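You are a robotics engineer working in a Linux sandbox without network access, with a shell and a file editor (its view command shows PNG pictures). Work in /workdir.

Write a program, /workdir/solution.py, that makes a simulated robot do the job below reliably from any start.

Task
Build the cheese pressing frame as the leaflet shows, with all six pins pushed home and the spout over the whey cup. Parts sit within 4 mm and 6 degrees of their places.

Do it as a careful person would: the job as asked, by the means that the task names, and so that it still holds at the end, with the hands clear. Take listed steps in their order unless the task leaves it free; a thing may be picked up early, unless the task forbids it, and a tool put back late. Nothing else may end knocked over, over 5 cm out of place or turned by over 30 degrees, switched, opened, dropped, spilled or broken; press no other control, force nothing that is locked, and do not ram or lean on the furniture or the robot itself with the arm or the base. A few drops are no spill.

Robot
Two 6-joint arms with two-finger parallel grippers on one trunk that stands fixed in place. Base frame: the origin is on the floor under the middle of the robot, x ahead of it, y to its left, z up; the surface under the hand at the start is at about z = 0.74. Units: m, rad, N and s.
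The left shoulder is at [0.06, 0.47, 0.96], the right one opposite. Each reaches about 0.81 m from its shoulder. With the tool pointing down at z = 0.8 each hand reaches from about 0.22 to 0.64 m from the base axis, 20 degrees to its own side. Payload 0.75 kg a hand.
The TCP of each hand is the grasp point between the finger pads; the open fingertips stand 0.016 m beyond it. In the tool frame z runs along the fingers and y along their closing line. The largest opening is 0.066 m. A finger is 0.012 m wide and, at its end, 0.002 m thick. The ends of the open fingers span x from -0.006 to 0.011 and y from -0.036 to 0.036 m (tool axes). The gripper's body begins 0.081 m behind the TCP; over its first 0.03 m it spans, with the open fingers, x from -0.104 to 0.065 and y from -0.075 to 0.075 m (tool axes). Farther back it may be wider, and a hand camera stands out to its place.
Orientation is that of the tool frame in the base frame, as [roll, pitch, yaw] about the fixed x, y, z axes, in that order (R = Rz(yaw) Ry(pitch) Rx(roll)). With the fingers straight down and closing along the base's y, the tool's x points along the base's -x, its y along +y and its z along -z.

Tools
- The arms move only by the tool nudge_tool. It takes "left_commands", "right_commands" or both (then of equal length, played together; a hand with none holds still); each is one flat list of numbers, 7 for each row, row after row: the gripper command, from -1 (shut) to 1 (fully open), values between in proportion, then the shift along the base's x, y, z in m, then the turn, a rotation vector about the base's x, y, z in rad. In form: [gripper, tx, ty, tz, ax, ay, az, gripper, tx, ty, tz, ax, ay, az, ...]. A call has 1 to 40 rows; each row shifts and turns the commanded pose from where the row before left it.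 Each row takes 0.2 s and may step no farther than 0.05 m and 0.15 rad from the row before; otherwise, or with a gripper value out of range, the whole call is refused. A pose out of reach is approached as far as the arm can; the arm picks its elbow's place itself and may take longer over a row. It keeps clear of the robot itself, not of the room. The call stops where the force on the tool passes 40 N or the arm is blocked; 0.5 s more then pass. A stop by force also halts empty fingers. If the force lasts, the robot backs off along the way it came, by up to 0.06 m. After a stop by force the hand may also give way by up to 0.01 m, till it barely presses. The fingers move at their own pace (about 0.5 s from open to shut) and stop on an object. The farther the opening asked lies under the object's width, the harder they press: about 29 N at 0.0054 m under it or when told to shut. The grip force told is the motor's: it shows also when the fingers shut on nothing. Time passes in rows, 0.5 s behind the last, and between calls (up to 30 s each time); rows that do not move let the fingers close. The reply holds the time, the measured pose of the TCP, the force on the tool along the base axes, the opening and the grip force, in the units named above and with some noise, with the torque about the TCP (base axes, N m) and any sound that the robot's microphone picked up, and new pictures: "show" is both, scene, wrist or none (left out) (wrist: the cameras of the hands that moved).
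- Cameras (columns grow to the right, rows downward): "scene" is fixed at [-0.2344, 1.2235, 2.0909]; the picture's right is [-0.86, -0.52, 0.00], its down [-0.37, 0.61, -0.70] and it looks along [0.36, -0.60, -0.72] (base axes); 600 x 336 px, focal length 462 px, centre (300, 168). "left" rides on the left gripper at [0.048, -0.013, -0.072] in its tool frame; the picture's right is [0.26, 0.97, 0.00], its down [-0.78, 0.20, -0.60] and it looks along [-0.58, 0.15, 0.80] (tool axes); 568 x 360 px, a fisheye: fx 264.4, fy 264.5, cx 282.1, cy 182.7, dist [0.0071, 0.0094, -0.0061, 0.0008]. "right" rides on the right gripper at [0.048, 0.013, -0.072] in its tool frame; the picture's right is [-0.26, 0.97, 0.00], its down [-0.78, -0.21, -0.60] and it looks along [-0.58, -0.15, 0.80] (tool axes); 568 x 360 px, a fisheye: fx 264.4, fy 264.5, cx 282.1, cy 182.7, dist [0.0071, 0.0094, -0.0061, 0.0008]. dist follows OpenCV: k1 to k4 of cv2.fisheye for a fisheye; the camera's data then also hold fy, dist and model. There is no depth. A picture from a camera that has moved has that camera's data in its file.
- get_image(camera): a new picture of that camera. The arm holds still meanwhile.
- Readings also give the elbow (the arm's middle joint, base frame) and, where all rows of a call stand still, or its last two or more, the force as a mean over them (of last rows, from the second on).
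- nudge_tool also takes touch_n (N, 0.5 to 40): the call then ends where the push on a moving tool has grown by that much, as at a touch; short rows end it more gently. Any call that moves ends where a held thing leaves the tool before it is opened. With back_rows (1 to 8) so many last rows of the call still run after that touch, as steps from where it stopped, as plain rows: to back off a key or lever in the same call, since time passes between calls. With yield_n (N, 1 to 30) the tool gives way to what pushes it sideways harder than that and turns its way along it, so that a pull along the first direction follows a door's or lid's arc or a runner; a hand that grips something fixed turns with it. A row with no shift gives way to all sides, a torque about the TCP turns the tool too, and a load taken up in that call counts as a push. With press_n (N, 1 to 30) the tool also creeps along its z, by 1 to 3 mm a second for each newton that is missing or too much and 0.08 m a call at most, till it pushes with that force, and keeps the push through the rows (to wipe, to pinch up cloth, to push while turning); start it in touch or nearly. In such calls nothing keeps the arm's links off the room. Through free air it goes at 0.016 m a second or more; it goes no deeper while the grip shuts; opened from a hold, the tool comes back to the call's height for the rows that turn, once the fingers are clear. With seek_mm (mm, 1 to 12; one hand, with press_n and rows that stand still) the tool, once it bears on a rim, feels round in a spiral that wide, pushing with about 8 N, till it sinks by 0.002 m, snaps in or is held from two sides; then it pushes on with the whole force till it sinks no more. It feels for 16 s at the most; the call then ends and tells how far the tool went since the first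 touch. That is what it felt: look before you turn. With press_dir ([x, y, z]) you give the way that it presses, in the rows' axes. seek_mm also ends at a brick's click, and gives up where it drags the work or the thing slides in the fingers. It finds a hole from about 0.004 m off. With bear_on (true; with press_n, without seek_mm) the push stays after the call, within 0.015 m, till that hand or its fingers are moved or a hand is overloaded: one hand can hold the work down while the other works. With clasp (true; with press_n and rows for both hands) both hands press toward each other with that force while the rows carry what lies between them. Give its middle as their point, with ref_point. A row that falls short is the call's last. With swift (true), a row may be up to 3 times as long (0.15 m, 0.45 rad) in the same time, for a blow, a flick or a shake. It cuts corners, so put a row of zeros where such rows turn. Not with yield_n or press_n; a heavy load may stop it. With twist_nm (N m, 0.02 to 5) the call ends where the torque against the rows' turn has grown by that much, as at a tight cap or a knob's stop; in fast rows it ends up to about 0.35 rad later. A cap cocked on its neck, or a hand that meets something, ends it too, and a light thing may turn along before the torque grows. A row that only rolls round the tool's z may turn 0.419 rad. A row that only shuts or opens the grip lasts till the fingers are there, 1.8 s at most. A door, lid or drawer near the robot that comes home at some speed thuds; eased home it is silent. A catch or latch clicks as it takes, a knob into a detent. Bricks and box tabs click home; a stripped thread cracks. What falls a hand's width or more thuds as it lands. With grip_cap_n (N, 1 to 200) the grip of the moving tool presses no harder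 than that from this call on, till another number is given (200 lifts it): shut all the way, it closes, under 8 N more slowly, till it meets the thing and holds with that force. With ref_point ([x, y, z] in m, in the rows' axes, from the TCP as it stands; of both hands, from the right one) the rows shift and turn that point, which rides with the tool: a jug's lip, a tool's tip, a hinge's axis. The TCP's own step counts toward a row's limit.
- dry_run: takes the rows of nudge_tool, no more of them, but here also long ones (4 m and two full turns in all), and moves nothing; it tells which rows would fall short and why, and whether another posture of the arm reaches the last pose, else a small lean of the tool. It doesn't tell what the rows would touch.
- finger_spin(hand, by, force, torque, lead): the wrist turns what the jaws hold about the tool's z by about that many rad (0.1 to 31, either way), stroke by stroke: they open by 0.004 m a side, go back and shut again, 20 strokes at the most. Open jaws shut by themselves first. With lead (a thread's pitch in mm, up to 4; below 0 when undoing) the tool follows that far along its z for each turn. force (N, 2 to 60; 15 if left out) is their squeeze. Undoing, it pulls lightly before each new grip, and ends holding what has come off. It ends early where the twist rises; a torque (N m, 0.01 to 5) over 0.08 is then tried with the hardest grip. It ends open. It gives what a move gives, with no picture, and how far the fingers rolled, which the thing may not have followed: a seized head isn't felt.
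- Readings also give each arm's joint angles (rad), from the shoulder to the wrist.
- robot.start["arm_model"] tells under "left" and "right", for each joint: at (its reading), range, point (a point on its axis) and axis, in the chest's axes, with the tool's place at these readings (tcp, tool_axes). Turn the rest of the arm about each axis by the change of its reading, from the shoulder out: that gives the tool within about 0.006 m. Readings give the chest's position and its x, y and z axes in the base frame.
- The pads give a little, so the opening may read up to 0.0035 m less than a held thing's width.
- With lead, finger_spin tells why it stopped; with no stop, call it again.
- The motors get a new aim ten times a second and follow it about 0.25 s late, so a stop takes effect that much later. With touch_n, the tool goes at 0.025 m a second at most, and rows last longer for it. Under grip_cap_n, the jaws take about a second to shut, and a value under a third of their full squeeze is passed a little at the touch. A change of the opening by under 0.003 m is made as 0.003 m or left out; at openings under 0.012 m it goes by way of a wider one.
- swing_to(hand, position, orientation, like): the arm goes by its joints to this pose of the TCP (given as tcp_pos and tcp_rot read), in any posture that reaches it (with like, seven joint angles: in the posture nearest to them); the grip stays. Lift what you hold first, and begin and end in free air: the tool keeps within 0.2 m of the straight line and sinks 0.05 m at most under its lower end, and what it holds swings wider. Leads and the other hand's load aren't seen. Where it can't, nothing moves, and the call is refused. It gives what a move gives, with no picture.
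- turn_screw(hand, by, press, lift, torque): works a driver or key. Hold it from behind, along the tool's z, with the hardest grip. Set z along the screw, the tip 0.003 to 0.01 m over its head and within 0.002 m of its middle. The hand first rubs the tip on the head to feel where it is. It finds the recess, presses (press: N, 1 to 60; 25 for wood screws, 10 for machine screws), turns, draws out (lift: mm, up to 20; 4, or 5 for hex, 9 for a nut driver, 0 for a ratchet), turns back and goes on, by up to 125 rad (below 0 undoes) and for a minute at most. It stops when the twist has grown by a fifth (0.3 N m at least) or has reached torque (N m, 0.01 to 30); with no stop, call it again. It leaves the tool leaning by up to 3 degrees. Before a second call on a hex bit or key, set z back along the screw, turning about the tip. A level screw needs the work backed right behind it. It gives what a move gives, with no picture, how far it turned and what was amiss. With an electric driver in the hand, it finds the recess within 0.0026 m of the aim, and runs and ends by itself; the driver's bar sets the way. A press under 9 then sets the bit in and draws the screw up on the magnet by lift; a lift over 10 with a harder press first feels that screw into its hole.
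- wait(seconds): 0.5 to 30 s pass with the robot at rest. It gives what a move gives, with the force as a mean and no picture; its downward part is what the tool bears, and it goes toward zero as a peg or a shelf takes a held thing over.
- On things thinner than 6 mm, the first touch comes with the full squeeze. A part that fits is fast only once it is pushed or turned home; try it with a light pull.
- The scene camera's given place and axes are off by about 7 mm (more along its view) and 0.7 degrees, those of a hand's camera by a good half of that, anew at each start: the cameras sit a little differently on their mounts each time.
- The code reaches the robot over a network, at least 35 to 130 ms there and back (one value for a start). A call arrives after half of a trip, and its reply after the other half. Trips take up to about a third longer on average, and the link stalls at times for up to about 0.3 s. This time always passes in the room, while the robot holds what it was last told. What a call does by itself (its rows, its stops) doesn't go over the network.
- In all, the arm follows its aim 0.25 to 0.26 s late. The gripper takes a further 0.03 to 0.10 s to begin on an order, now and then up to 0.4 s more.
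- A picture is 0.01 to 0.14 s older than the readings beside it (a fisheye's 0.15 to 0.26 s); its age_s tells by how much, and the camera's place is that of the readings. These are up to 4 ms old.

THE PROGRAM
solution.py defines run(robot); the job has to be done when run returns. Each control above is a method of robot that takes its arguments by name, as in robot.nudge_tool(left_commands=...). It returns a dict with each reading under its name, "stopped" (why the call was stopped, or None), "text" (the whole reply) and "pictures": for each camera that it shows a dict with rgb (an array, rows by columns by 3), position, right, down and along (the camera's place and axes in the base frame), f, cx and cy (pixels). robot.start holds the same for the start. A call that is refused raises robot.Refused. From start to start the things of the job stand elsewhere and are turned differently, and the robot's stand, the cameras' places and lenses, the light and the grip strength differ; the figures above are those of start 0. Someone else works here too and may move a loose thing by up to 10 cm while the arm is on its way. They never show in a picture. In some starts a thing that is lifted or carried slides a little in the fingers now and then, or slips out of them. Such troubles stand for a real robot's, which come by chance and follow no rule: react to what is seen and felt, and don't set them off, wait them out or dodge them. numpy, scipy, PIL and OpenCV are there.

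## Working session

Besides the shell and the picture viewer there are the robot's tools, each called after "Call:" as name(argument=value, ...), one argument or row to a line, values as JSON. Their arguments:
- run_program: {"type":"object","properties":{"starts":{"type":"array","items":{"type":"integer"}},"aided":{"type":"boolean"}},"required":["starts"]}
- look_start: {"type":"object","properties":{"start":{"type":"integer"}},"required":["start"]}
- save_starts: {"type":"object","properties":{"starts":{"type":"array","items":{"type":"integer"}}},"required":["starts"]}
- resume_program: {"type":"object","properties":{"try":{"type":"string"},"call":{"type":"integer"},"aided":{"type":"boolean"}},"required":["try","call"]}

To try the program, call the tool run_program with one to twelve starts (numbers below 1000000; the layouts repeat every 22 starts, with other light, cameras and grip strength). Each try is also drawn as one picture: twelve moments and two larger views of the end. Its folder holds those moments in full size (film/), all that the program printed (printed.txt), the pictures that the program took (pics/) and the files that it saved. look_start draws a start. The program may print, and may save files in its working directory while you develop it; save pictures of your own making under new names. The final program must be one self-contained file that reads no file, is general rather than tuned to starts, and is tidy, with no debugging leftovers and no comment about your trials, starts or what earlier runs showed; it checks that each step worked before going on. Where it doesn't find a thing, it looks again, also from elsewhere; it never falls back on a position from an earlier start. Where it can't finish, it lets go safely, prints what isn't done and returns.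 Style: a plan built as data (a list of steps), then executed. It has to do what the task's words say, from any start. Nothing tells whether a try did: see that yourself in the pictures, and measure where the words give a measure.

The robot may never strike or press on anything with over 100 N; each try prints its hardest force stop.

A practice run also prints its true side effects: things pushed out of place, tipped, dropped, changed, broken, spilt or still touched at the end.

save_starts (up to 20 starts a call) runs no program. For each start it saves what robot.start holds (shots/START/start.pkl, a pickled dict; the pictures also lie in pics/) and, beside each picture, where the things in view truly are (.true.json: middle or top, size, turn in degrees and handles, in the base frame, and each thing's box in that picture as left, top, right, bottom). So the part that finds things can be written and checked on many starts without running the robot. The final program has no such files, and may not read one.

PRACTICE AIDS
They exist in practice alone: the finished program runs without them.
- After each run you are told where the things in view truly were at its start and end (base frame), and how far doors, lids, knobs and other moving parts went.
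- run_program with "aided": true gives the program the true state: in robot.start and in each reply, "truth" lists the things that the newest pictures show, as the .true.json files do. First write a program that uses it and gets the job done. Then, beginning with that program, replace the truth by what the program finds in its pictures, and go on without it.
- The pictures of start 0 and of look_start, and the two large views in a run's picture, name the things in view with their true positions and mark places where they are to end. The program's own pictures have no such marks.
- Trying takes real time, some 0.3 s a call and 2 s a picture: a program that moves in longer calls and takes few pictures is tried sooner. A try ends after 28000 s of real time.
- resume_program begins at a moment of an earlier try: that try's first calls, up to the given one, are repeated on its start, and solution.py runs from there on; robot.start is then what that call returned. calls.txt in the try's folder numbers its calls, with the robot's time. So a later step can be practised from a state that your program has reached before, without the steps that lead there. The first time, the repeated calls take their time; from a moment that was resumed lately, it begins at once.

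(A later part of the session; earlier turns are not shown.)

```bash
cd /workdir && cat src/i_grips.py src/j_scene.py dev/tail.py
```

```text
# ---------------------------------------------------------------- grips

@dataclass(eq=False)
class Grip:
    """A way to hold a part. A makeshift one is only good for setting the part down elsewhere."""
    tool: np.ndarray        # the tool's pose in the part's frame
    pad: np.ndarray         # where the pads touch, in the tool's frame
    width: float
    cost: float
    makeshift: bool = False


def grips_at(point, closing, down, width, below, tilts, cost=0.0, skew=0, makeshift=False):
    """Grips on a point (mm) with the fingertips reaching so far below it, for tilts about the closing line.

    The tilts are given with their costs; a positive one leans the fingers toward closing x down.
    Each comes twice: with the camera on the leading side and on the trailing side.
    """
    closing, down = np.array(closing, float), np.array(down, float)
    skewing = turn(np.cross(closing, down) * skew * DEG)
    for (tilt, extra), sign in itertools.product(tilts.items(), (1, -1)):
        z = skewing @ turn(closing * tilt * DEG) @ down
        y = skewing @ closing * sign
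        sunk = below - (width / 2 + 8) * abs(np.sin(skew * DEG))
        pad = np.array([3.2, 0, 16 - (sunk - 5 * abs(np.sin(tilt * DEG))) / np.cos(tilt * DEG)]) * MM
        rotation = np.column_stack([np.cross(y, z), y, z])
        yield Grip(frame(np.array(point) * MM - rotation @ pad, rotation), pad, width * MM, cost + extra,
                   makeshift or skew != 0)


def either_way(tilts):
    return {sign * tilt: cost for tilt, cost in tilts.items() for sign in (1, -1)}


LEANS = {0: 0.0, 12: 0.0, 22: 0.05, 30: 0.15, 37: 0.35, 43: 0.7, 50: 1.3}


def stick_grips(heights, width):
    """For the posts and the plunger, which lie on their side and are fitted upright."""
    below, tilts = width / 2 - 2.5, either_way({0: 0.5, 12: 0.3, 22: 0.05, 30: 0.0, 37: 0.2, 43: 0.6})
    for height, cost in heights.items():
        yield from grips_at((0, 0, height), EX, EY, width, below, tilts, cost)
    for skew in (-22, -14, 14, 22):
        yield from grips_at((0, 0, min(heights)), EX, EY, width, below, either_way({0: 0, 20: 0}), abs(skew) / 15, skew)


def beam_grips(places, width, height):
    below = height / 2 - 2.2
    for y, cost in places.items():
        yield from grips_at((0, y, height / 2), EX, -EZ, width, below, either_way(LEANS), cost)
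        for skew in (-24, -16, -9, 9, 16, 24):
            yield from grips_at((0, y, height / 2), EX, -EZ, width, below, either_way({0: 0, 22: 0}), cost + abs(skew) / 10, skew)


def wall_grips(angles, radius, z, below, skews=()):
    for angle in angles * DEG:
        outward = np.array([np.cos(angle), np.sin(angle), 0])
        yield from grips_at(radius * outward + z * EZ, outward, -EZ, 3.7, below, either_way(LEANS))
        for skew in skews:
            yield from grips_at(radius * outward + z * EZ, outward, -EZ, 3.7, below + 3, either_way({43: 0.7, 50: 1.0, 57: 1.4}),
                                abs(skew) / 12, skew)


def round_grips(z, width, below):
    return grips_at((0, 0, z), EX, -EZ, width, below, LEANS)


def pin_grips():
    tilts = either_way({0: 0.5, 12: 0.4, 22: 0.15, 30: 0.0, 37: 0.2})
    yield from grips_at((-13, 0, 0), EY, -EZ, 15.8, 5.8, tilts)
    yield from grips_at((-13, 0, 0), EY, -EZ, 15.8, 3.8, tilts, 0.6)
    for tilt, cost in either_way({0: 0.4, 15: 0.5, 30: 0.8}).items():
        yield from grips_at((-10.8, 0, 5.8), EX, -EZ, 21.6, 2 + 4 * abs(np.sin(tilt * DEG)), {tilt: cost}, makeshift=True)
        for x in (8, 18):
            yield from grips_at((x, 0, 0), EY, -EZ, 6, 3, {tilt: cost}, x / 20, makeshift=True)


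def spins(axis, count):
    return np.array([frame(rotation=rotation) for rotation in turns(axis, np.arange(count) * 2 * np.pi / count)])


# For each part its grips, and the turns that leave it the same.
GRIPS = {kind: (list(grips), symmetries) for kind, (grips, symmetries) in {
    "tall post": (stick_grips({85: 0.0, 102: 0.1}, 25.8), spins(2, 2)),
    "short post": (stick_grips({75: 0.0, 98: 0.2}, 25.8), spins(2, 2)),
    "plunger": (stick_grips({70: 0.3, 84: 0.0, 108: 0.2}, 19.0), spins(2, 2)),
    "guide bar": (beam_grips({0: 0.0, 22: 0.1, -22: 0.1, 45: 0.4, -45: 0.4}, 37.8, 17.6), spins(2, 2)),
    "lever": (beam_grips({-45: 0.1, -26: 0.0, 30: 0.4, 48: 0.6, -75: 0.4, -105: 0.9}, 10.8, 20.6), spins(2, 1)),
    "dish": (wall_grips(np.arange(-150, 151, 15), 48.2, 14.5, 5), spins(2, 1)),
    "mould": (wall_grips(np.zeros(1), 36.2, 52.5, 7.5, (-24, -12, 12, 24)), spins(2, 24)),
    "cup": (round_grips(20, 43.4, 10), spins(2, 24)),
    "follower": (round_grips(20, 31.4, 9.5), spins(2, 24)),
    "peg": (round_grips(48, 10.4, 12), spins(2, 24)),
    "large weight": (round_grips(8, 54, 5.7), spins(2, 24)),
    "middling weight": (round_grips(8, 44, 5.7), spins(2, 24)),
    "small weight": (round_grips(8, 34, 5.7), spins(2, 24)),
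    "pin": (pin_grips(), spins(0, 36)),
}.items()}
MAX_GAP = 66 * MM


# ---------------------------------------------------------------- collisions and routes

def skin(shape, spacing):
    """Points about the spacing apart on the surface of a shape, its corners among them."""
    low, high = shape.skeleton.min(0), shape.skeleton.max(0)
    points = np.random.default_rng(0).uniform(low - 2 * MM, high + 2 * MM, (20000, 3))
    for _ in range(2):
        depth = shape.distance(points)
        slope = np.column_stack([shape.distance(points + 1e-5 * axis) - depth for axis in np.eye(3)])
        points = points - unit(slope) * depth[:, None]
    points = np.vstack([shape.skeleton, points[np.abs(shape.distance(points)) < 0.3 * MM]])
    chosen, apart = [], np.full(len(points), np.inf)
    while apart.max() > 0.75 * spacing:
        chosen.append(np.argmax(apart))
        apart = np.minimum(apart, np.linalg.norm(points - points[chosen[-1]], axis=1))
    return points[chosen]


@functools.cache
def part_skin(kind):
    return skin(SHAPES[kind], 12 * MM)


@functools.cache
def hand_skin():
    """Points on the hand with its fingers shut, the way each one moves as they open, and the room each one needs."""
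    tips = [(x, sign * y, 16) for x in (-1.6, 3.2, 8.1) for y in (0.01, 2.5) for sign in (1, -1)]
    fine, coarse, palm = skin(finger_shape(0.001), 6 * MM), skin(finger_shape(0.001), 13 * MM), skin(PALM, 22 * MM)
    fingers = np.vstack([fine[fine[:, 2] > -0.012], coarse[coarse[:, 2] <= -0.012]])
    fingers[:, 1] -= 0.5 * MM * np.sign(fingers[:, 1])
    fingers = np.vstack([np.array(tips) * MM, fingers])
    points = np.vstack([fingers, palm])
    opening = np.concatenate([np.sign(fingers[:, 1]) / 2, np.zeros(len(palm))])[:, None] * EY
    return points, opening, np.interp(-points[:, 2], [-0.012, 0.04, 0.08, 0.2], np.array([0.8, 3, 6, 12]) * MM)


def arm_bodies(belief, side):
    """One arm and its hand, as obstacles."""
    limb = belief.limbs[side]
    _, elbow, wrist = limb.chain.links(limb.joints + limb.offsets)
    links = Shape(20)
    links.tube(limb.chain.shoulder / MM, elbow[0] / MM, 60)
    links.tube(elbow[0] / MM, wrist[0] / MM, 48)
    return [Body(links, np.eye(4))] + belief.hand_bodies(side)


class Scene:
    """The obstacles for one arm, as the belief has them now."""

    FAR = 30 * MM

    def __init__(self, belief, side, without=(), alone=False, ghosts=()):
        self.belief, self.side, self.limb = belief, side, belief.limbs[side]
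        self.things = {thing: Body(thing.shape, belief.pose(thing)) for thing in belief.things
                       if not thing.lost and thing.holder != side and thing not in without}
        pillar = Shape(20)
        pillar.disc(-220, 40, 95)
        self.fixtures = [*belief.table.fixtures, *belief.table.beyond, *ghosts, Body(pillar, frame(self.limb.chain.shoulder))]
        self.other = [] if alone else arm_bodies(belief, other_side(side))

    def distances(self, points, bodies):
        """For rows of points the distance of each to the nearest body, if that is near."""
        flat = points.reshape(-1, 3)
        best, low, high = np.full(len(flat), 1.0), flat.min(0), flat.max(0)
        for body in bodies:
            centre, radius = carry(body.pose, body.shape.ball[0]), body.shape.ball[1] + 2.5 * self.FAR
            if (centre + radius < low).any() or (centre - radius > high).any():
                continue
            corners = carry(body.pose, body.shape.skeleton)
            start, end = corners.min(0) - 2.5 * self.FAR, corners.max(0) + 2.5 * self.FAR
            near = np.flatnonzero((flat[:, 2] < end[2]) & (flat[:, 1] > start[1]) & (flat[:, 1] < end[1])
                                  & (flat[:, 0] > start[0]) & (flat[:, 0] < end[0]))
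            if len(near):
                best[near] = np.minimum(best[near], body.shape.distance(carry(inverse(body.pose), flat[near])))
        return best.reshape(points.shape[:-1])

    def room(self, joints, gap, load=None, mates=()):
        """The room to spare, up to FAR, at true joint angles: from the table, and from everything else.

        The load is a kind of part and its pose in the tool's frame (one for all, or one for each row).
        It may touch its mates; the hand may not.
        """
        tools, elbows, wrists = self.limb.chain.links(joints)
        points, opening, needs = hand_skin()
        hand = points + opening * np.reshape(gap, (-1, 1, 1))
        hand = hand @ tools[:, :3, :3].transpose(0, 2, 1) + tools[:, None, :3, 3]
        fore = wrists[:, None] + np.linspace(0, 1, 8)[:, None] * (elbows - wrists)[:, None]
        bodies = list(self.things.values())
        points, needs = np.concatenate([hand, fore], 1), np.concatenate([needs, np.full(8, 55 * MM)])
        table = (points[..., 2] - TABLE - needs).min(1)
        rest = (self.distances(points, bodies + self.fixtures) - needs).min(1)
        if self.other:
            rest = np.minimum(rest, (self.distances(points[:, ::-2], self.other) - needs[::-2]).min(1) - 15 * MM)
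        if load:
            poses = tools @ load[1]
            points = part_skin(load[0]) @ poses[:, :3, :3].transpose(0, 2, 1) + poses[:, None, :3, 3]
            bodies = [body for thing, body in self.things.items() if thing not in mates]
            rest = np.minimum(rest, self.distances(points, bodies + self.fixtures + self.other).min(1))
            if not mates:
                table = np.minimum(table, points[..., 2].min(1) - TABLE)
        return np.minimum(table, self.FAR), np.minimum(rest, self.FAR)

    def route(self, goal, gap):
        """Waypoints (true joint angles) of a free way from where the arm is to the goal, or None.

        Edges between drawn nodes are checked as the search comes upon them, and cost the more the tighter they are.
        """
        chain, rng, held = self.limb.chain, self.belief.rng, self.belief.held(self.side)
        load = held and (held.kind, held.pose)
        ends = np.array([self.limb.joints + self.limb.offsets, goal])
        tools = chain.links(ends)[0]
        end_room = np.minimum(*self.room(ends, gap, load))

        def toll(joints):
            poses, room = chain.links(joints)[0], np.minimum(*self.room(joints, gap, load))
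            wanted = np.min([np.linalg.norm(poses[:, :3, 3] - tool[:3, 3], axis=1) / 4 + 0.025 * np.abs(joints - end).max(1)
                             + there - 2 * MM for tool, end, there in zip(tools, ends, end_room)], axis=0).clip(max=22 * MM)
            tipped = (poses @ held.pose)[:, 2, 2] < 0.6 if held and held.kind in ("cup", "dish", "mould") else False
            return np.where((room < np.minimum(wanted, 4 * MM)) | tipped, np.inf, 0.003 * (np.maximum(wanted - room, 0) / MM) ** 2)

        def detour(joints, wide):
            """A node near these joint angles that is clear of everything, if there is one."""
            pose = chain.pose(joints)
            poses = np.repeat(pose[None], 24, 0)
            inward = unit((chain.shoulder - pose[:3, 3]) * (1, 1, 0))
            shifts = rng.uniform(0, wide, (24, 1)) * EZ + rng.uniform(0, wide, (24, 1)) ** 2 / wide * inward + rng.normal(0, wide / 8, (24, 3))
            poses[:, :3, 3] += shifts
            drawn = chain.solve(poses)
            drawn[:, 3:] = np.where(rng.random((24, 1)) < 0.5, joints[3:], drawn[:, 3:])
            costs = np.linalg.norm(shifts, axis=1) + 0.03 * chain.strain(drawn) + toll(drawn) + 10 * (self.FAR - np.minimum(*self.room(drawn, gap, load)))
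            return drawn[np.argsort(costs)[:min(np.isfinite(costs).sum(), 1)]]

        raised = chain.solve(np.array([pose for tool in tools for pose in (shifted(tool, 0.05 * EZ), shifted(tool, 0.12 * EZ), backed(tool, 0.06))]))
        nodes, tolls, best = np.vstack([ends, raised[np.isfinite(chain.strain(raised) + toll(raised))]]), {}, None
        for turn_count in range(150):
            lengths = np.linalg.norm((nodes[:, None] - nodes) * (0.5, 0.5, 0.4, 0.15, 0.2, 0.12), axis=2)
            costs = lengths + 0.03 + 0.02 * turn_count * lengths ** 2
            for (i, j), paid in tolls.items():
                costs[i, j] = costs[j, i] = lengths[i, j] + 0.03 + paid
            previous = dijkstra(costs, indices=1, return_predecessors=True)[1]
            if previous[0] < 0:
                nodes = np.vstack([nodes, detour(nodes[rng.integers(len(nodes), size=2)].mean(0), 0.3)])
                continue
            path = [0]
            while path[-1] != 1:
                path.append(previous[path[-1]])
            edges = [tuple(sorted(edge)) for edge in zip(path, path[1:])]
            unknown = [edge for edge in edges if edge not in tolls]
            if not unknown:
                best = nodes[path]
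                if sum(tolls[edge] for edge in edges) < 0.02 + 0.005 * turn_count:
                    break
            i, j = max(unknown, key=lengths.__getitem__) if unknown else max(edges, key=tolls.get)
            line = np.linspace(nodes[i], nodes[j], int(lengths[i, j] / 0.014) + 2)
            paid = toll(line)
            tolls[i, j] = paid.max()
            if paid.max() > 0.02:
                nodes = np.vstack([nodes, detour(line[rng.choice(np.flatnonzero(paid == paid.max()))], 0.12 + 0.002 * turn_count)])
        return best


# ======== development wrapper
import pickle, time, zlib, base64, traceback, io, copy
np.set_printoptions(precision=1, suppress=True, linewidth=200)
LOG = []; CK = {}; STATE = dict(calls=0, depth=0, rt=0.0, pics=0)
def say(*a): LOG.append(dict(kind='say', call=STATE['calls'], text=' ' * STATE['depth'] + ' '.join(map(str, a))))
class Spy:
    def __init__(s, robot): s.robot = robot; s.start = robot.start; s.Refused = robot.Refused
    def __getattr__(s, name):
        f = getattr(s.robot, name)
        def g(**kw):
            t = time.time(); r = f(**kw); STATE['rt'] += time.time() - t; STATE['calls'] += 1
            e = dict(kind=name, rt=time.time() - t, call=STATE['calls'], kw=kw, r={k: v for k, v in r.items() if k not in ('pictures',) and (k != 'text' or r.get('stopped') or len(kw) > 1)})
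            if name == 'get_image':
                p = dict(r['pictures'][kw['camera']]); p['rgb'] = cv2.imencode('.png', np.ascontiguousarray(p['rgb']))[1]; e['pic'] = p; STATE['pics'] += 1
            LOG.append(e); return r
        return g
def pack(shop):
    b = shop.belief
    d = dict(cov=b.cov, limbs={s: {k: v for k, v in vars(l).items() if k != 'chain'} for s, l in b.limbs.items()},
             things=[{**vars(t), 'grip': t.grip and vars(t.grip)} for t in b.things], seen=np.packbits(b.table.seen), bare=np.packbits(b.table.bare),
             hands={s: {k: v for k, v in vars(h).items() if k not in ('robot', 'belief', 'limb')} for s, h in shop.hands.items()},
             parts={k: b.things.index(t) for k, t in shop.parts.items()}, calls=STATE['calls'])
    return zlib.compress(pickle.dumps(d))
def unpack(shop, blob):
    d = pickle.loads(zlib.decompress(blob)); b = shop.belief; b.cov = d['cov']
    for s in SIDES: vars(b.limbs[s]).update(d['limbs'][s]); vars(shop.hands[s]).update(d['hands'][s])
    b.things = []
    for t in d['things']:
        x = Thing(t['kind'], t['pose'], t['slot']); vars(x).update(t); x.grip = t['grip'] and Grip(**t['grip']); b.things.append(x)
    for k in ('seen', 'bare'): setattr(b.table, k, np.unpackbits(d[k])[:b.table.seen.size].reshape(b.table.seen.shape).astype(bool))
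    if b.of_kind('base'): b.table.place_fixtures(b.of_kind('base')[0].pose[:3, 3]); b.table.mark_edge()
    shop.parts = {k: b.things[i] for k, i in d['parts'].items()}; STATE['calls'] = d['calls']
def brief(x):
    if isinstance(x, (Thing, Step)): return x.kind
    if isinstance(x, Mouth): return '@' + x.mate
    if isinstance(x, Hold): return f'{x.side} c{x.cost:.1f}+{x.grip.cost:.1f} w{x.grip.width*1e3:.0f} gap{x.gap*1e3:.0f} z{np.round(x.grip.tool[:3,2]*100).astype(int)} x{np.round(x.grip.tool[:3,0]*100).astype(int)} at{np.round(x.grip.tool[:3,3]*1e3).astype(int)}' + ' MK' * x.grip.makeshift
    if isinstance(x, Berth): return str(x.pose[:3, 3] * 100)
    if isinstance(x, Move): return f'move {x.thing.kind} {x.cost:.1f}' + (' via ' + brief(x.spot) if x.spot else '')
    if isinstance(x, dict): return ' '.join(t.kind.replace(' ', '')[:6] + '-' * (not v) for t, v in x.items() if v is not None)
    if isinstance(x, (float, np.floating)): return f'{x*1e3:.1f}m' if abs(x) < 0.1 else f'{x:.2f}'
    if isinstance(x, np.ndarray): return str(x * 100) if x.shape == (3,) else ''
    if isinstance(x, (list, tuple)): return '(' + ' '.join(map(brief, x)) + ')' if isinstance(x, tuple) else ''
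    return str(x)
def traced(cls, name, extra=None, pre=False):
    f = getattr(cls, name)
    def g(self, *a, **k):
        head = name + ' ' + ' '.join(map(brief, a if name in ('take', 'put', 'next_move', 'jaws') else a[3:4] if name == 'slide' else ()))
        if pre: say(head); head = '/' + name
        STATE['depth'] += 1
        try: r = f(self, *a, **k)
        except Exception as e:
            STATE['depth'] -= 1; say(head, '!!', repr(e)[:150]); raise
        STATE['depth'] -= 1
        if pre is None and STATE['depth'] > 1: return r
        if not pre or r is not None or extra: say(head, '->', brief(r), extra(self, *a) if extra else '')
        return r
    setattr(cls, name, g)
_look = Lookout.look
def look(self, side, *a, **k):
    b = self.belief; n = [t for t in b.things if not t.lost]; before = pack(self) if KEEP_LOOKS else None; held = b.held(side); h0 = held and held.pose; t0 = b.limbs[side].tool()
    r = _look(self, side, *a, **k)
    LOG.append(dict(kind='snap', call=STATE['calls'], side=side, before=before, camera=b.camera(side), tools={s: (l.tool(), l.gap) for s, l in b.limbs.items()},
                    things=[(t.kind, b.pose(t), r.get(t), t.holder) for t in b.things if not t.lost]))
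    say('look', side[0], sum(v is True for v in r.values()), *['-' + t.kind for t, v in r.items() if v is False], *([f'held:{r.get(held)}'] if held else []), *['NEW ' + t.kind for t in b.things if not t.lost and t not in n], *['LOST ' + t.kind for t in n if t.lost],
        'dtool', step_to(t0, b.limbs[side].tool())[:3] * 1e3, *(['dheld', step_to(h0, held.pose) * [1e3, 1e3, 1e3, 57, 57, 57]] if held else []))
    return r
Lookout.look = look
_drive = Hand.drive
def drive(self, rows, ways=None):
    e = dict(kind='drive', side=self.side, q0=self.limb.joints.copy(), centre0=self.bias.copy(), aim=self.aim.copy(), n=len(rows), ways=ways)
    _drive(self, rows, ways); e.update(q1=self.limb.joints.copy(), centre1=self.bias.copy(), call=STATE['calls']); LOG.append(e)
Hand.drive = drive
def lastF(s):
    r = next(e for e in LOG[::-1] if e['kind'] == 'nudge_tool')['r']; return f"F{np.array(r[s + '_wrist_force'])}"
def err(self, goal, point=None, *a):
    t = self.limb.tool(); point = goal[:3, 3] if not isinstance(point, np.ndarray) else point
    return f"err{leverage(goal[:3, 3], point) @ step_to(goal, t) * [1e3, 1e3, 1e3, 57, 57, 57]}"
def seated(self, thing, step, *a):
    if thing.holder: return ''
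    st = self.seat(step); c = thing.shape.ball[0]; d = step_to(st.pose, thing.pose)
    return f"off{(carry(thing.pose, c) - carry(st.pose, c)) * 1e3} rot{d[3:] * 57} h{self.height(thing, step) * 1e3:.1f}"
for _n in ('take', 'put', 'bring', 'survey', 'enter'): traced(Workshop, _n, pre=True)
traced(Workshop, 'review', lambda s, h, t, st, *a: seated(s, t, st))
for _n in ('fit',): traced(Workshop, _n, pre=True)
for _n in ('next_move',): traced(Workshop, _n)
traced(Workshop, 'slide')
traced(Hand, 'push', lambda s, g, f: f'{np.linalg.norm(f):.1f}N ' + err(s, g))
traced(Hand, 'jaws', lambda s, *a: f'{s.limb.gap*1e3:.1f}')
for _n in ('steer', 'glide'): traced(Hand, _n, err)
traced(Hand, 'seek', lambda s, *a: ' '.join(l[:90] for l in LOG[-1]['r']['text'].split('\n') if 'touch' in l or 'stopped' in l))
_do = Workshop.do
def do(self, step):
    CK[STATE['calls']] = pack(self); say('==== STEP', step.name, 'call', STATE['calls'])
    return _do(self, step)
Workshop.do = do
def run(robot):
    t0 = time.time(); spy = Spy(robot)
    if RESUME:
        pictures = dict(robot.start.get('pictures') or {})
        for s in SIDES: pictures[s] = dict(rgb=np.zeros((8, 8, 3)), f=1, cx=0, cy=0, position=[0, 0, 0], right=EX, down=EY, along=EZ)
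        spy.start = {**START, 'pictures': pictures}
    LOG.append(dict(kind='start', start={k: v for k, v in spy.start.items() if k != 'pictures'}))
    shop = Workshop(spy)
    try:
        if RESUME: unpack(shop, base64.b64decode(RESUME))
        else: shop.prepare()
        for step in PLAN:
            if step.name not in shop.parts: shop.do(step)
            if step.name == UNTIL: break
    except Exception:
        print(traceback.format_exc()[-500:])
    CK[STATE['calls']] = pack(shop)
    print('play', *[h.play * 1e3 for h in shop.hands.values()]); print(f"calls {STATE['calls']} pics {STATE['pics']} real {time.time() - t0:.0f} s, in calls {STATE['rt']:.0f} s; checkpoints {list(CK)}")
    pickle.dump(dict(log=LOG, ck=CK), open('log.pkl', 'wb'))
    open('trace.txt', 'w').write(''.join(f"{e['call']} {e['text']}\n" for e in LOG if e['kind'] == 'say'))
```

```bash
cd /workdir && cat src/g_belief.py; cat src/e_parts.py
```

```text
# ---------------------------------------------------------------- what is known

@dataclass(eq=False)
class Thing:
    """A part. Its pose is in the base frame, or in the tool's frame while a hand holds it."""
    kind: str
    pose: np.ndarray
    slot: slice
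    holder: str = None
    grip: object = None
    fitted: bool = False
    lost: bool = False
    sightings: int = 0

    @property
    def shape(self):
        return SHAPES[self.kind]


class Limb:
    """An arm's readings and the estimated errors that lie between them and the true poses."""

    OFFSETS = np.diag(np.array([0.02, 0.012, 0.015, 0.035, 0.035, 0.06]) ** 2)
    DRIFT = spread(1.3 * MM, 0.3 * DEG)
    MOUNT = spread(3.5 * MM, 0.35 * DEG)

    def __init__(self, side, start, claim):
        self.side, self.chain = side, Chain(side, np.array(start["chest position"]))
        self.offsets, self.drift = np.zeros(6), np.zeros(6)
        self.slots = claim(self.OFFSETS), claim(self.DRIFT), claim(self.MOUNT)
        self.joints, self.gap = self.read(start)
        self.nominal = inverse(self.chain.pose(self.joints)) @ View(start["pictures"][side]).pose
        self.mount, self.pictures = self.nominal.copy(), 1
        self.table_tone = np.array([-0.31, 0.03, 5.1])
        self.anchors = 0        # the pictures that have tied this arm's camera to the base plate

    def read(self, reply):
        """The joint angles that agree best with the readings of the joints and of the tool's pose, and the jaws' opening."""
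        roll, pitch, yaw = reply[self.side + "_tcp_rot"]
        pose = frame(reply[self.side + "_tcp_pos"], rz(yaw) @ ry(pitch) @ rx(roll))
        joints = np.delete(reply[self.side + "_joint angles"], 2)
        weights = 0.55e-3 / np.repeat([0.25 * MM, 1e-3], 3)
        jacobian, miss = self.chain.jacobian(joints) * weights[:, None], step_to(self.chain.pose(joints), pose) * weights
        return joints + np.linalg.solve(jacobian.T @ jacobian + np.eye(6), jacobian.T @ miss), reply[self.side + "_finger_gap"]

    def joints_at(self, camera):
        """The joint angles at which the camera's pose reads like this. Its place on the tool is averaged over the readings."""
        self.pictures += 1
        step = step_to(self.nominal, inverse(self.chain.pose(self.joints)) @ camera)
        if np.linalg.norm(step[:3]) < 2 * MM:
            self.nominal = nudged(self.nominal, step / self.pictures)
        return self.chain.near(camera @ inverse(self.nominal), self.joints)

    def tool(self):
        """Where the tool truly is."""
        return nudged(self.chain.pose(self.joints + self.offsets), self.drift)


class Table:
    """A map of where the bare table top has been seen, and the fixtures that follow from it."""

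    CELL = 5 * MM

    def __init__(self):
        self.xs, self.ys = np.arange(0.08, 1.1, self.CELL), np.arange(-0.9, 0.9, self.CELL)
        self.grid = np.stack(np.meshgrid(self.xs, self.ys, [TABLE], indexing="ij"), -1)[:, :, 0]
        self.seen, self.bare = (np.zeros(self.grid.shape[:2], bool) for _ in range(2))
        self.fixtures, self.beyond = [Body(SHAPES["leaflet"], frame([0.58, 0, TABLE]))], []

    def place_fixtures(self, base):
        """The leaflet's stand is the gap in the table top behind the base."""
        evidence = np.where(self.bare, 1, -0.6 * self.seen).astype(np.float32)
        stand = np.ones((26, 92), np.float32)
        stand[4:, 4:-4] = -1
        scores = cv2.filter2D(evidence, -1, stand, anchor=(46, 4), borderType=cv2.BORDER_CONSTANT)
        offset = self.grid - base
        scores[(np.abs(offset[..., 0] - 0.24) > 0.1) | (np.abs(offset[..., 1]) > 0.22)] = -np.inf
        corner = self.grid[np.unravel_index(np.argmax(scores), scores.shape)]
        self.fixtures = [Body(SHAPES["leaflet"], frame(corner))]

    def top(self):
        """The cells of the table top: the hull of the largest bare patch."""
        solid = cv2.morphologyEx(self.bare.astype(np.uint8), cv2.MORPH_OPEN, np.ones((7, 7), np.uint8))
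        patch = max(cv2.findContours(solid, cv2.RETR_EXTERNAL, cv2.CHAIN_APPROX_SIMPLE)[0], key=cv2.contourArea)
        return cv2.fillConvexPoly(np.zeros_like(solid), cv2.convexHull(patch), 1)

    def mark_edge(self):
        """Beyond the right end of the table stands a neighbour's work."""
        ends = [self.ys[row.argmax()] for row in self.top()[(self.xs > 0.45) & (self.xs < 0.75)] if row.any()]
        self.beyond = [Body(SHAPES["neighbour"], frame([0.53, np.median(ends) - 0.02, TABLE]))]

    def cells(self, points):
        index = np.rint((points[..., :2] - self.grid[0, 0, :2]) / self.CELL).astype(int)
        return np.clip(index[..., 0], 0, len(self.xs) - 1), np.clip(index[..., 1], 0, len(self.ys) - 1)


class Belief:
    """An extended Kalman filter over the errors of both arms and the poses of all things."""

    FLOOR = spread(0.15 * MM, 0.15 * DEG)

    def __init__(self, start):
        self.cov = np.zeros((0, 0))
        self.limbs = {side: Limb(side, start, self._claim) for side in SIDES}
        self.things, self.hints, self.table = [], [], Table()
        self.rng = np.random.default_rng(0)

    def _claim(self, cov):
        size = len(self.cov)
        self.cov = np.pad(self.cov, (0, 6))
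        self.cov[size:, size:] = cov
        return slice(size, size + 6)

    def add(self, kind, pose, cov):
        """Enters a thing that has been found. It takes the place of the nearest lost one of its kind."""
        lost = [thing for thing in self.things if thing.kind == kind and thing.lost]
        if not lost:
            self.things.append(Thing(kind, pose, self._claim(cov)))
            return self.things[-1]
        thing = min(lost, key=lambda thing: np.linalg.norm(thing.pose[:3, 3] - pose[:3, 3]))
        thing.lost = False
        self.restate(thing, pose, np.zeros((6, len(self.cov))), cov)
        return thing

    def of_kind(self, kind):
        return [thing for thing in self.things if thing.kind == kind and not thing.lost]

    def missing(self, kind):
        return KINDS[kind].count - len(self.of_kind(kind))

    def occupied(self, kind, pose, others=()):
        """Whether a thing at this pose would lie deep in a known one."""
        core = carry(pose, KINDS[kind].core)
        bodies = [Body(thing.shape, self.pose(thing)) for thing in self.things
                  if not thing.lost and not (thing.kind in FIXED and kind in ("pin", "peg"))]
        for body in bodies + self.table.fixtures + list(others):
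            distances = body.shape.distance(carry(inverse(body.pose), core))
            if (distances < 0).mean() > 0.25 or distances.min() < -6 * MM:
                return True
        return False

    def pose(self, thing):
        return self.limbs[thing.holder].tool() @ thing.pose if thing.holder else thing.pose

    def camera(self, side):
        return self.limbs[side].tool() @ self.limbs[side].mount

    def hand_bodies(self, side):
        limb = self.limbs[side]
        return [Body(finger_shape(limb.gap), limb.tool()), Body(PALM, limb.tool())]

    # Slopes tell how a pose (as a step in the base frame) depends on the whole state.

    def tool_slopes(self, side, point=None):
        limb = self.limbs[side]
        slopes = np.zeros((6, len(self.cov)))
        slopes[:, limb.slots[0]], slopes[:, limb.slots[1]] = limb.chain.jacobian(limb.joints + limb.offsets), np.eye(6)
        return slopes if point is None else leverage(limb.tool()[:3, 3], point) @ slopes

    def camera_slopes(self, side, point):
        limb, slopes = self.limbs[side], self.tool_slopes(side, point)
        slopes[:, limb.slots[2]] = leverage(self.camera(side)[:3, 3], point) @ both(limb.tool()[:3, :3])
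        return slopes

    def slopes(self, thing, point=None):
        origin = self.pose(thing)[:3, 3]
        slopes = self.tool_slopes(thing.holder, origin) if thing.holder else np.zeros((6, len(self.cov)))
        slopes[:, thing.slot] = both(self.limbs[thing.holder].tool()[:3, :3]) if thing.holder else np.eye(6)
        return slopes if point is None else leverage(origin, point) @ slopes

    def doubt(self, slopes):
        return slopes @ self.cov @ slopes.T + spread(0.02 * MM, 0.02 * DEG)

    def absorb(self, slopes, information, pull, floor=FLOOR):
        """Takes in a measurement of the step that the slopes describe, trusting it no better than the floor."""
        damping = np.linalg.inv(np.eye(6) + information @ floor)
        information, pull = damping @ information, damping @ pull
        link = self.cov @ slopes.T
        gain = link @ np.linalg.inv(np.eye(6) + information @ slopes @ link)
        change = gain @ pull
        self.cov = self.cov - gain @ information @ link.T
        self.cov = (self.cov + self.cov.T) / 2
        for limb in self.limbs.values():
            limb.offsets = limb.offsets + change[limb.slots[0]]
            limb.drift = limb.drift + change[limb.slots[1]]
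            limb.mount = nudged(limb.mount, change[limb.slots[2]])
        for thing in self.things:
            thing.pose = nudged(thing.pose, change[thing.slot])

    def restate(self, thing, pose, slopes, cov):
        """Gives a thing a new pose that hangs on the state by the slopes, with some doubt of its own."""
        rows = slopes @ self.cov
        self.cov[thing.slot, :], self.cov[:, thing.slot] = rows, rows.T
        self.cov[thing.slot, thing.slot] = rows @ slopes.T + cov
        thing.pose = pose

    def loosen(self, thing, cov):
        """Adds doubt, given in the base frame, to a thing's pose."""
        axes = both(self.limbs[thing.holder].tool()[:3, :3]) if thing.holder else np.eye(6)
        self.cov[thing.slot, thing.slot] += axes.T @ cov @ axes

    def attach(self, thing, side, grip):
        """The jaws have shut on a thing: they centre it and line it up with their pads."""
        tool = self.limbs[side].tool()
        slopes = both(tool[:3, :3].T) @ (self.slopes(thing) - self.tool_slopes(side, thing.pose[:3, 3]))
        pose, nominal = inverse(tool) @ thing.pose, inverse(grip.tool)
        back = leverage(grip.pad, pose[:3, 3])
        shaken = spread(np.array([0.5, 3, 0.5]) * MM, np.array([12 if grip.makeshift else 4, 1.2, 4]) * DEG)
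        self.restate(thing, pose, slopes, back @ shaken @ back.T)
        thing.holder, thing.grip, thing.fitted = side, grip, False
        slopes = np.zeros((6, len(self.cov)))
        slopes[:, thing.slot] = np.linalg.inv(back)
        firm = (0 if grip.makeshift else 1) / ((4 if thing.kind == "dish" else 1.2) * DEG) ** 2
        information = np.diag([0, 1 / (0.5 * MM) ** 2, 0, firm, 0, firm])
        self.absorb(slopes, information, information @ slopes[:, thing.slot] @ step_to(pose, nominal))

    def detach(self, thing, cov):
        pose, slopes = self.pose(thing), self.slopes(thing)
        thing.holder = None
        self.restate(thing, pose, slopes, cov)

    def tie(self, thing, mate, pose, cov):
        """Takes a thing to be at a pose that hangs on a mate, give or take the covariance."""
        self.restate(thing, pose, self.slopes(mate, pose[:3, 3]), cov)

    def lay_pins(self):
        """A pin's roll does not show, so it is taken to lie level; and no pin lies in the table."""
        for pin in self.of_kind("pin"):
            if not (pin.holder or pin.fitted) and abs(pin.pose[2, 0]) < 0.9:
                beside = unit(np.cross(EZ, pin.pose[:3, 0]))
                pin.pose = frame(pin.pose[:3, 3], np.column_stack([pin.pose[:3, 0], beside, np.cross(pin.pose[:3, 0], beside)]))
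                points = carry(pin.pose, pin.shape.skeleton)
                lowest = points[np.argmin(points[:, 2])]
                if lowest[2] < TABLE - 0.3 * MM:
                    information = np.diag([0, 0, 1 / (0.5 * MM) ** 2, 0, 0, 0])
                    self.absorb(self.slopes(pin, lowest), information, information[2] * (TABLE - lowest[2]))

    def held(self, side):
        return next((thing for thing in self.things if thing.holder == side), None)

    def move(self, side, joints, jolt=0.0):
        """New joint readings: the farther the arm has gone, the more of its drift is new."""
        limb = self.limbs[side]
        keep = np.exp(-np.linalg.norm(joints - limb.joints) / 0.5 - jolt)
        limb.joints, limb.drift, slot = joints, limb.drift * keep, limb.slots[1]
        self.cov[slot, :] *= keep
        self.cov[:, slot] *= keep
        self.cov[slot, slot] += (1 - keep ** 2) * limb.DRIFT

    def read(self, reply):
        for side, limb in self.limbs.items():
            joints, limb.gap = limb.read(reply)
            self.move(side, joints)


# ---------------------------------------------------------------- the parts, each in its frame as assembled

def holes(shape, half, z, radius=3.7, y=0.0):
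    for sign in (1, -1):
        shape.circle((sign * half, y, z), EX, radius)


def fork(shape, half, z0, z1, hole):
    for sign in (1, -1):
        shape.box((half - 6.05) / 2, half, z0, z1, x=sign * (half + 6.05) / 2)
    holes(shape, half, hole)


def base_shape():
    shape = Shape(3)
    shape.box(64.5, 119.5, 0, 20)
    for y in (85, -85):
        shape.prism((16.5, 16.5, 20, 0, y), (16.5, 16.5, 56, 0, y))
        shape.square(13.3, 13.3, 56, y=y)
        holes(shape, 16.5, 42, y=y)
        for sign in (1, -1):
            shape.solid(1.6, 16.5, 20, 56, sign * 14.9, y)
            shape.solid(16.5, 1.6, 20, 56, 0, y + sign * 14.9)
            shape.circle((sign * 50, y / 85 * 105, 21), EZ, 7.8)
            shape.disc(20, 25.5, 5, x=sign * 50, y=y / 85 * 105, ends=(False, False), sides=False)
    shape.disc(20, 26, 54.1, 51.3, sides=False)
    shape.box(31.5, 30, 0, 3, x=-95.8)
    shape.disc(3, 9, 24.3, 22.4, x=-96.7, sides=False)
    return shape


def post_shape(tall):
    shape = Shape()
    for x, y, _ in shape.square(12.3, 12.3, 0.2):
        shape.line((x, y, 0), (x * 1.05, y * 1.05, 12))
        shape.line((x * 1.05, y * 1.05, 12), (x * 1.05, y * 1.05, 114.8))
    shape.square(12.9, 12.9, 114.8)
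    shape.solid(12.3, 12.3, 0, 12)
    shape.solid(12.9, 12.9, 12, 114.8)
    holes(shape, 12.9, 22)
    holes(shape, 10.6, 142.2)
    shape.box(10.6, 10.6, 114.8, 168.5 if tall else 151.6)
    if tall:
        fork(shape, 10.6, 168.5, 194.6, 180.6)
    else:
        shape.square(10.1, 10.1, 154.8)
        shape.solid(10.1, 10.1, 151, 154.8)
    return shape


def bar_shape():
    shape = Shape()
    shape.prism((18.9, 109.6, 0.2), (18.9, 109.6, 17.6))
    start = -109.6
    for y, half in ((-85, 11.5), (0, 10.45), (85, 11.5)):
        shape.prism((half, half, 0.2, 0, y), (half, half, 17.6, 0, y))
        for sign in (1, -1):
            shape.solid((18.9 - half) / 2, half + 1, 0.2, 17.6, sign * (18.9 + half) / 2, y)
        shape.solid(18.9, (y - half - start) / 2, 0.2, 17.6, y=(y - half + start) / 2)
        start = y + half
    shape.solid(18.9, (109.6 - start) / 2, 0.2, 17.6, y=(109.6 + start) / 2)
    return shape


def plunger_shape():
    shape = Shape()
    shape.box(9.4, 9.4, 0.1, 93)
    fork(shape, 9.7, 93, 118.8, 104)
    return shape


def lever_shape():
    shape = Shape()
    shape.box(5.4, 117.4, 0, 20.6, y=-17.6)
    shape.disc(0, 20.6, 16, 5.4, y=-150.2)
    for y in (0, 85):
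        holes(shape, 5.4, 10.8, y=y)
    return shape


def pin_shape():
    shape = Shape(1.5)
    shape.tube((-19.4, 0, 0), (0, 0, 0), 7.9)
    shape.tube((-21.9, 0, 0), (-19.4, 0, 0), 5.4, ends=(True, False), sides=False)
    shape.tube((0, 0, 0), (36.5, 0, 0), 3.05, ends=(False, False))
    shape.outline((36.5, 0, 0), (40, 0, 0), 3.05, 1.4)
    shape.tube((36.5, 0, 0), (40, 0, 0), 1.4, ends=(False, True), sides=False)
    return shape


def dish_shape():
    shape = Shape(3)
    shape.disc(0, 19.4, 50, 46.4, ends=(False, True))
    shape.circle((0, 0, 0), EZ, 50)
    shape.disc(0, 4, 47, ends=(False, False), sides=False)
    shape.disc(4, 8.2, 41.2, 39.3, ends=(False, True), sides=False)
    for y in (7.7, -7.7):
        shape.line((-47, y, 28), (-86, y, 28))
        shape.line((-50, y, 20), (-86, y, 20))
        shape.line((-86, y, 20), (-86, y, 28))
        shape.solid(19.5, 0.8, 20, 28, -66.5, y * 0.9)
    shape.line((-86, -7.7, 21), (-86, 7.7, 21))
    shape.solid(19.5, 7.7, 20, 22, -66.5)
    return shape


def round_shape(spacing, *discs):
    """Stacked discs (bottom, top, radius, bore); a negative bore marks a filling, of which only the top shows."""
    shape = Shape(spacing)
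    for z0, z1, radius, bore in discs:
        shape.disc(z0, z1, radius, max(bore, 0), ends=(bore >= 0, True), sides=bore >= 0)
    return shape


def rack_shape():
    shape = Shape(3)
    shape.box(34.9, 150.4, 0, 6)
    shape.disc(6, 29.5, 11, 6, y=-131.2, ends=(False, True))
    for y in 134.2 - 43.3 * np.arange(6):
        for x, half_y, top in ((22.2, 7, 27), (-7, 7, 27), (-26, 3, 16)):
            shape.solid(2.5, half_y, 6, top, x, y)
    return shape


def leaflet_shape():
    shape = Shape(6)
    corners = [(0, 210, 3), (0, -210, 3), (148, -210, 260), (148, 210, 260)]
    for k in range(4):
        shape.line(corners[k - 1], corners[k])
    shape.hull([(x + 1, y, z) for x, y, z in corners] + [(185, 210, 0), (185, -210, 0)])
    return shape


def neighbour_shape():
    shape = Shape(20)
    shape.box(200, 150, 0, 280, x=200, y=-150)
    return shape


SHAPES = {
    "neighbour": neighbour_shape(), "leaflet": leaflet_shape(), "base": base_shape(), "pin rest": rack_shape(),
    "tall post": post_shape(True), "short post": post_shape(False), "guide bar": bar_shape(),
    "plunger": plunger_shape(), "lever": lever_shape(), "pin": pin_shape(), "dish": dish_shape(),
    "cup": round_shape(2, (0, 31.2, 21.7, 18.3), (0, 3, 18.3, -1)),
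    "mould": round_shape(3, (0, 59.9, 38.1, 34.3), (0, 41.9, 34.3, -1)),
    "follower": round_shape(2, (0, 7.2, 33.4, 0), (7.2, 30, 15.7, 0)),
    "peg": round_shape(1.5, (0, 15.2, 5.1, 0), (15.2, 19, 14.8, 0), (19, 80.5, 5.2, 0)),
    "large weight": round_shape(2, (0, 16, 27, 6.2)), "middling weight": round_shape(2, (0, 16, 22, 6.2)),
    "small weight": round_shape(2, (0, 16, 17, 6.2)),
}
FIXED = ("base", "pin rest")
```

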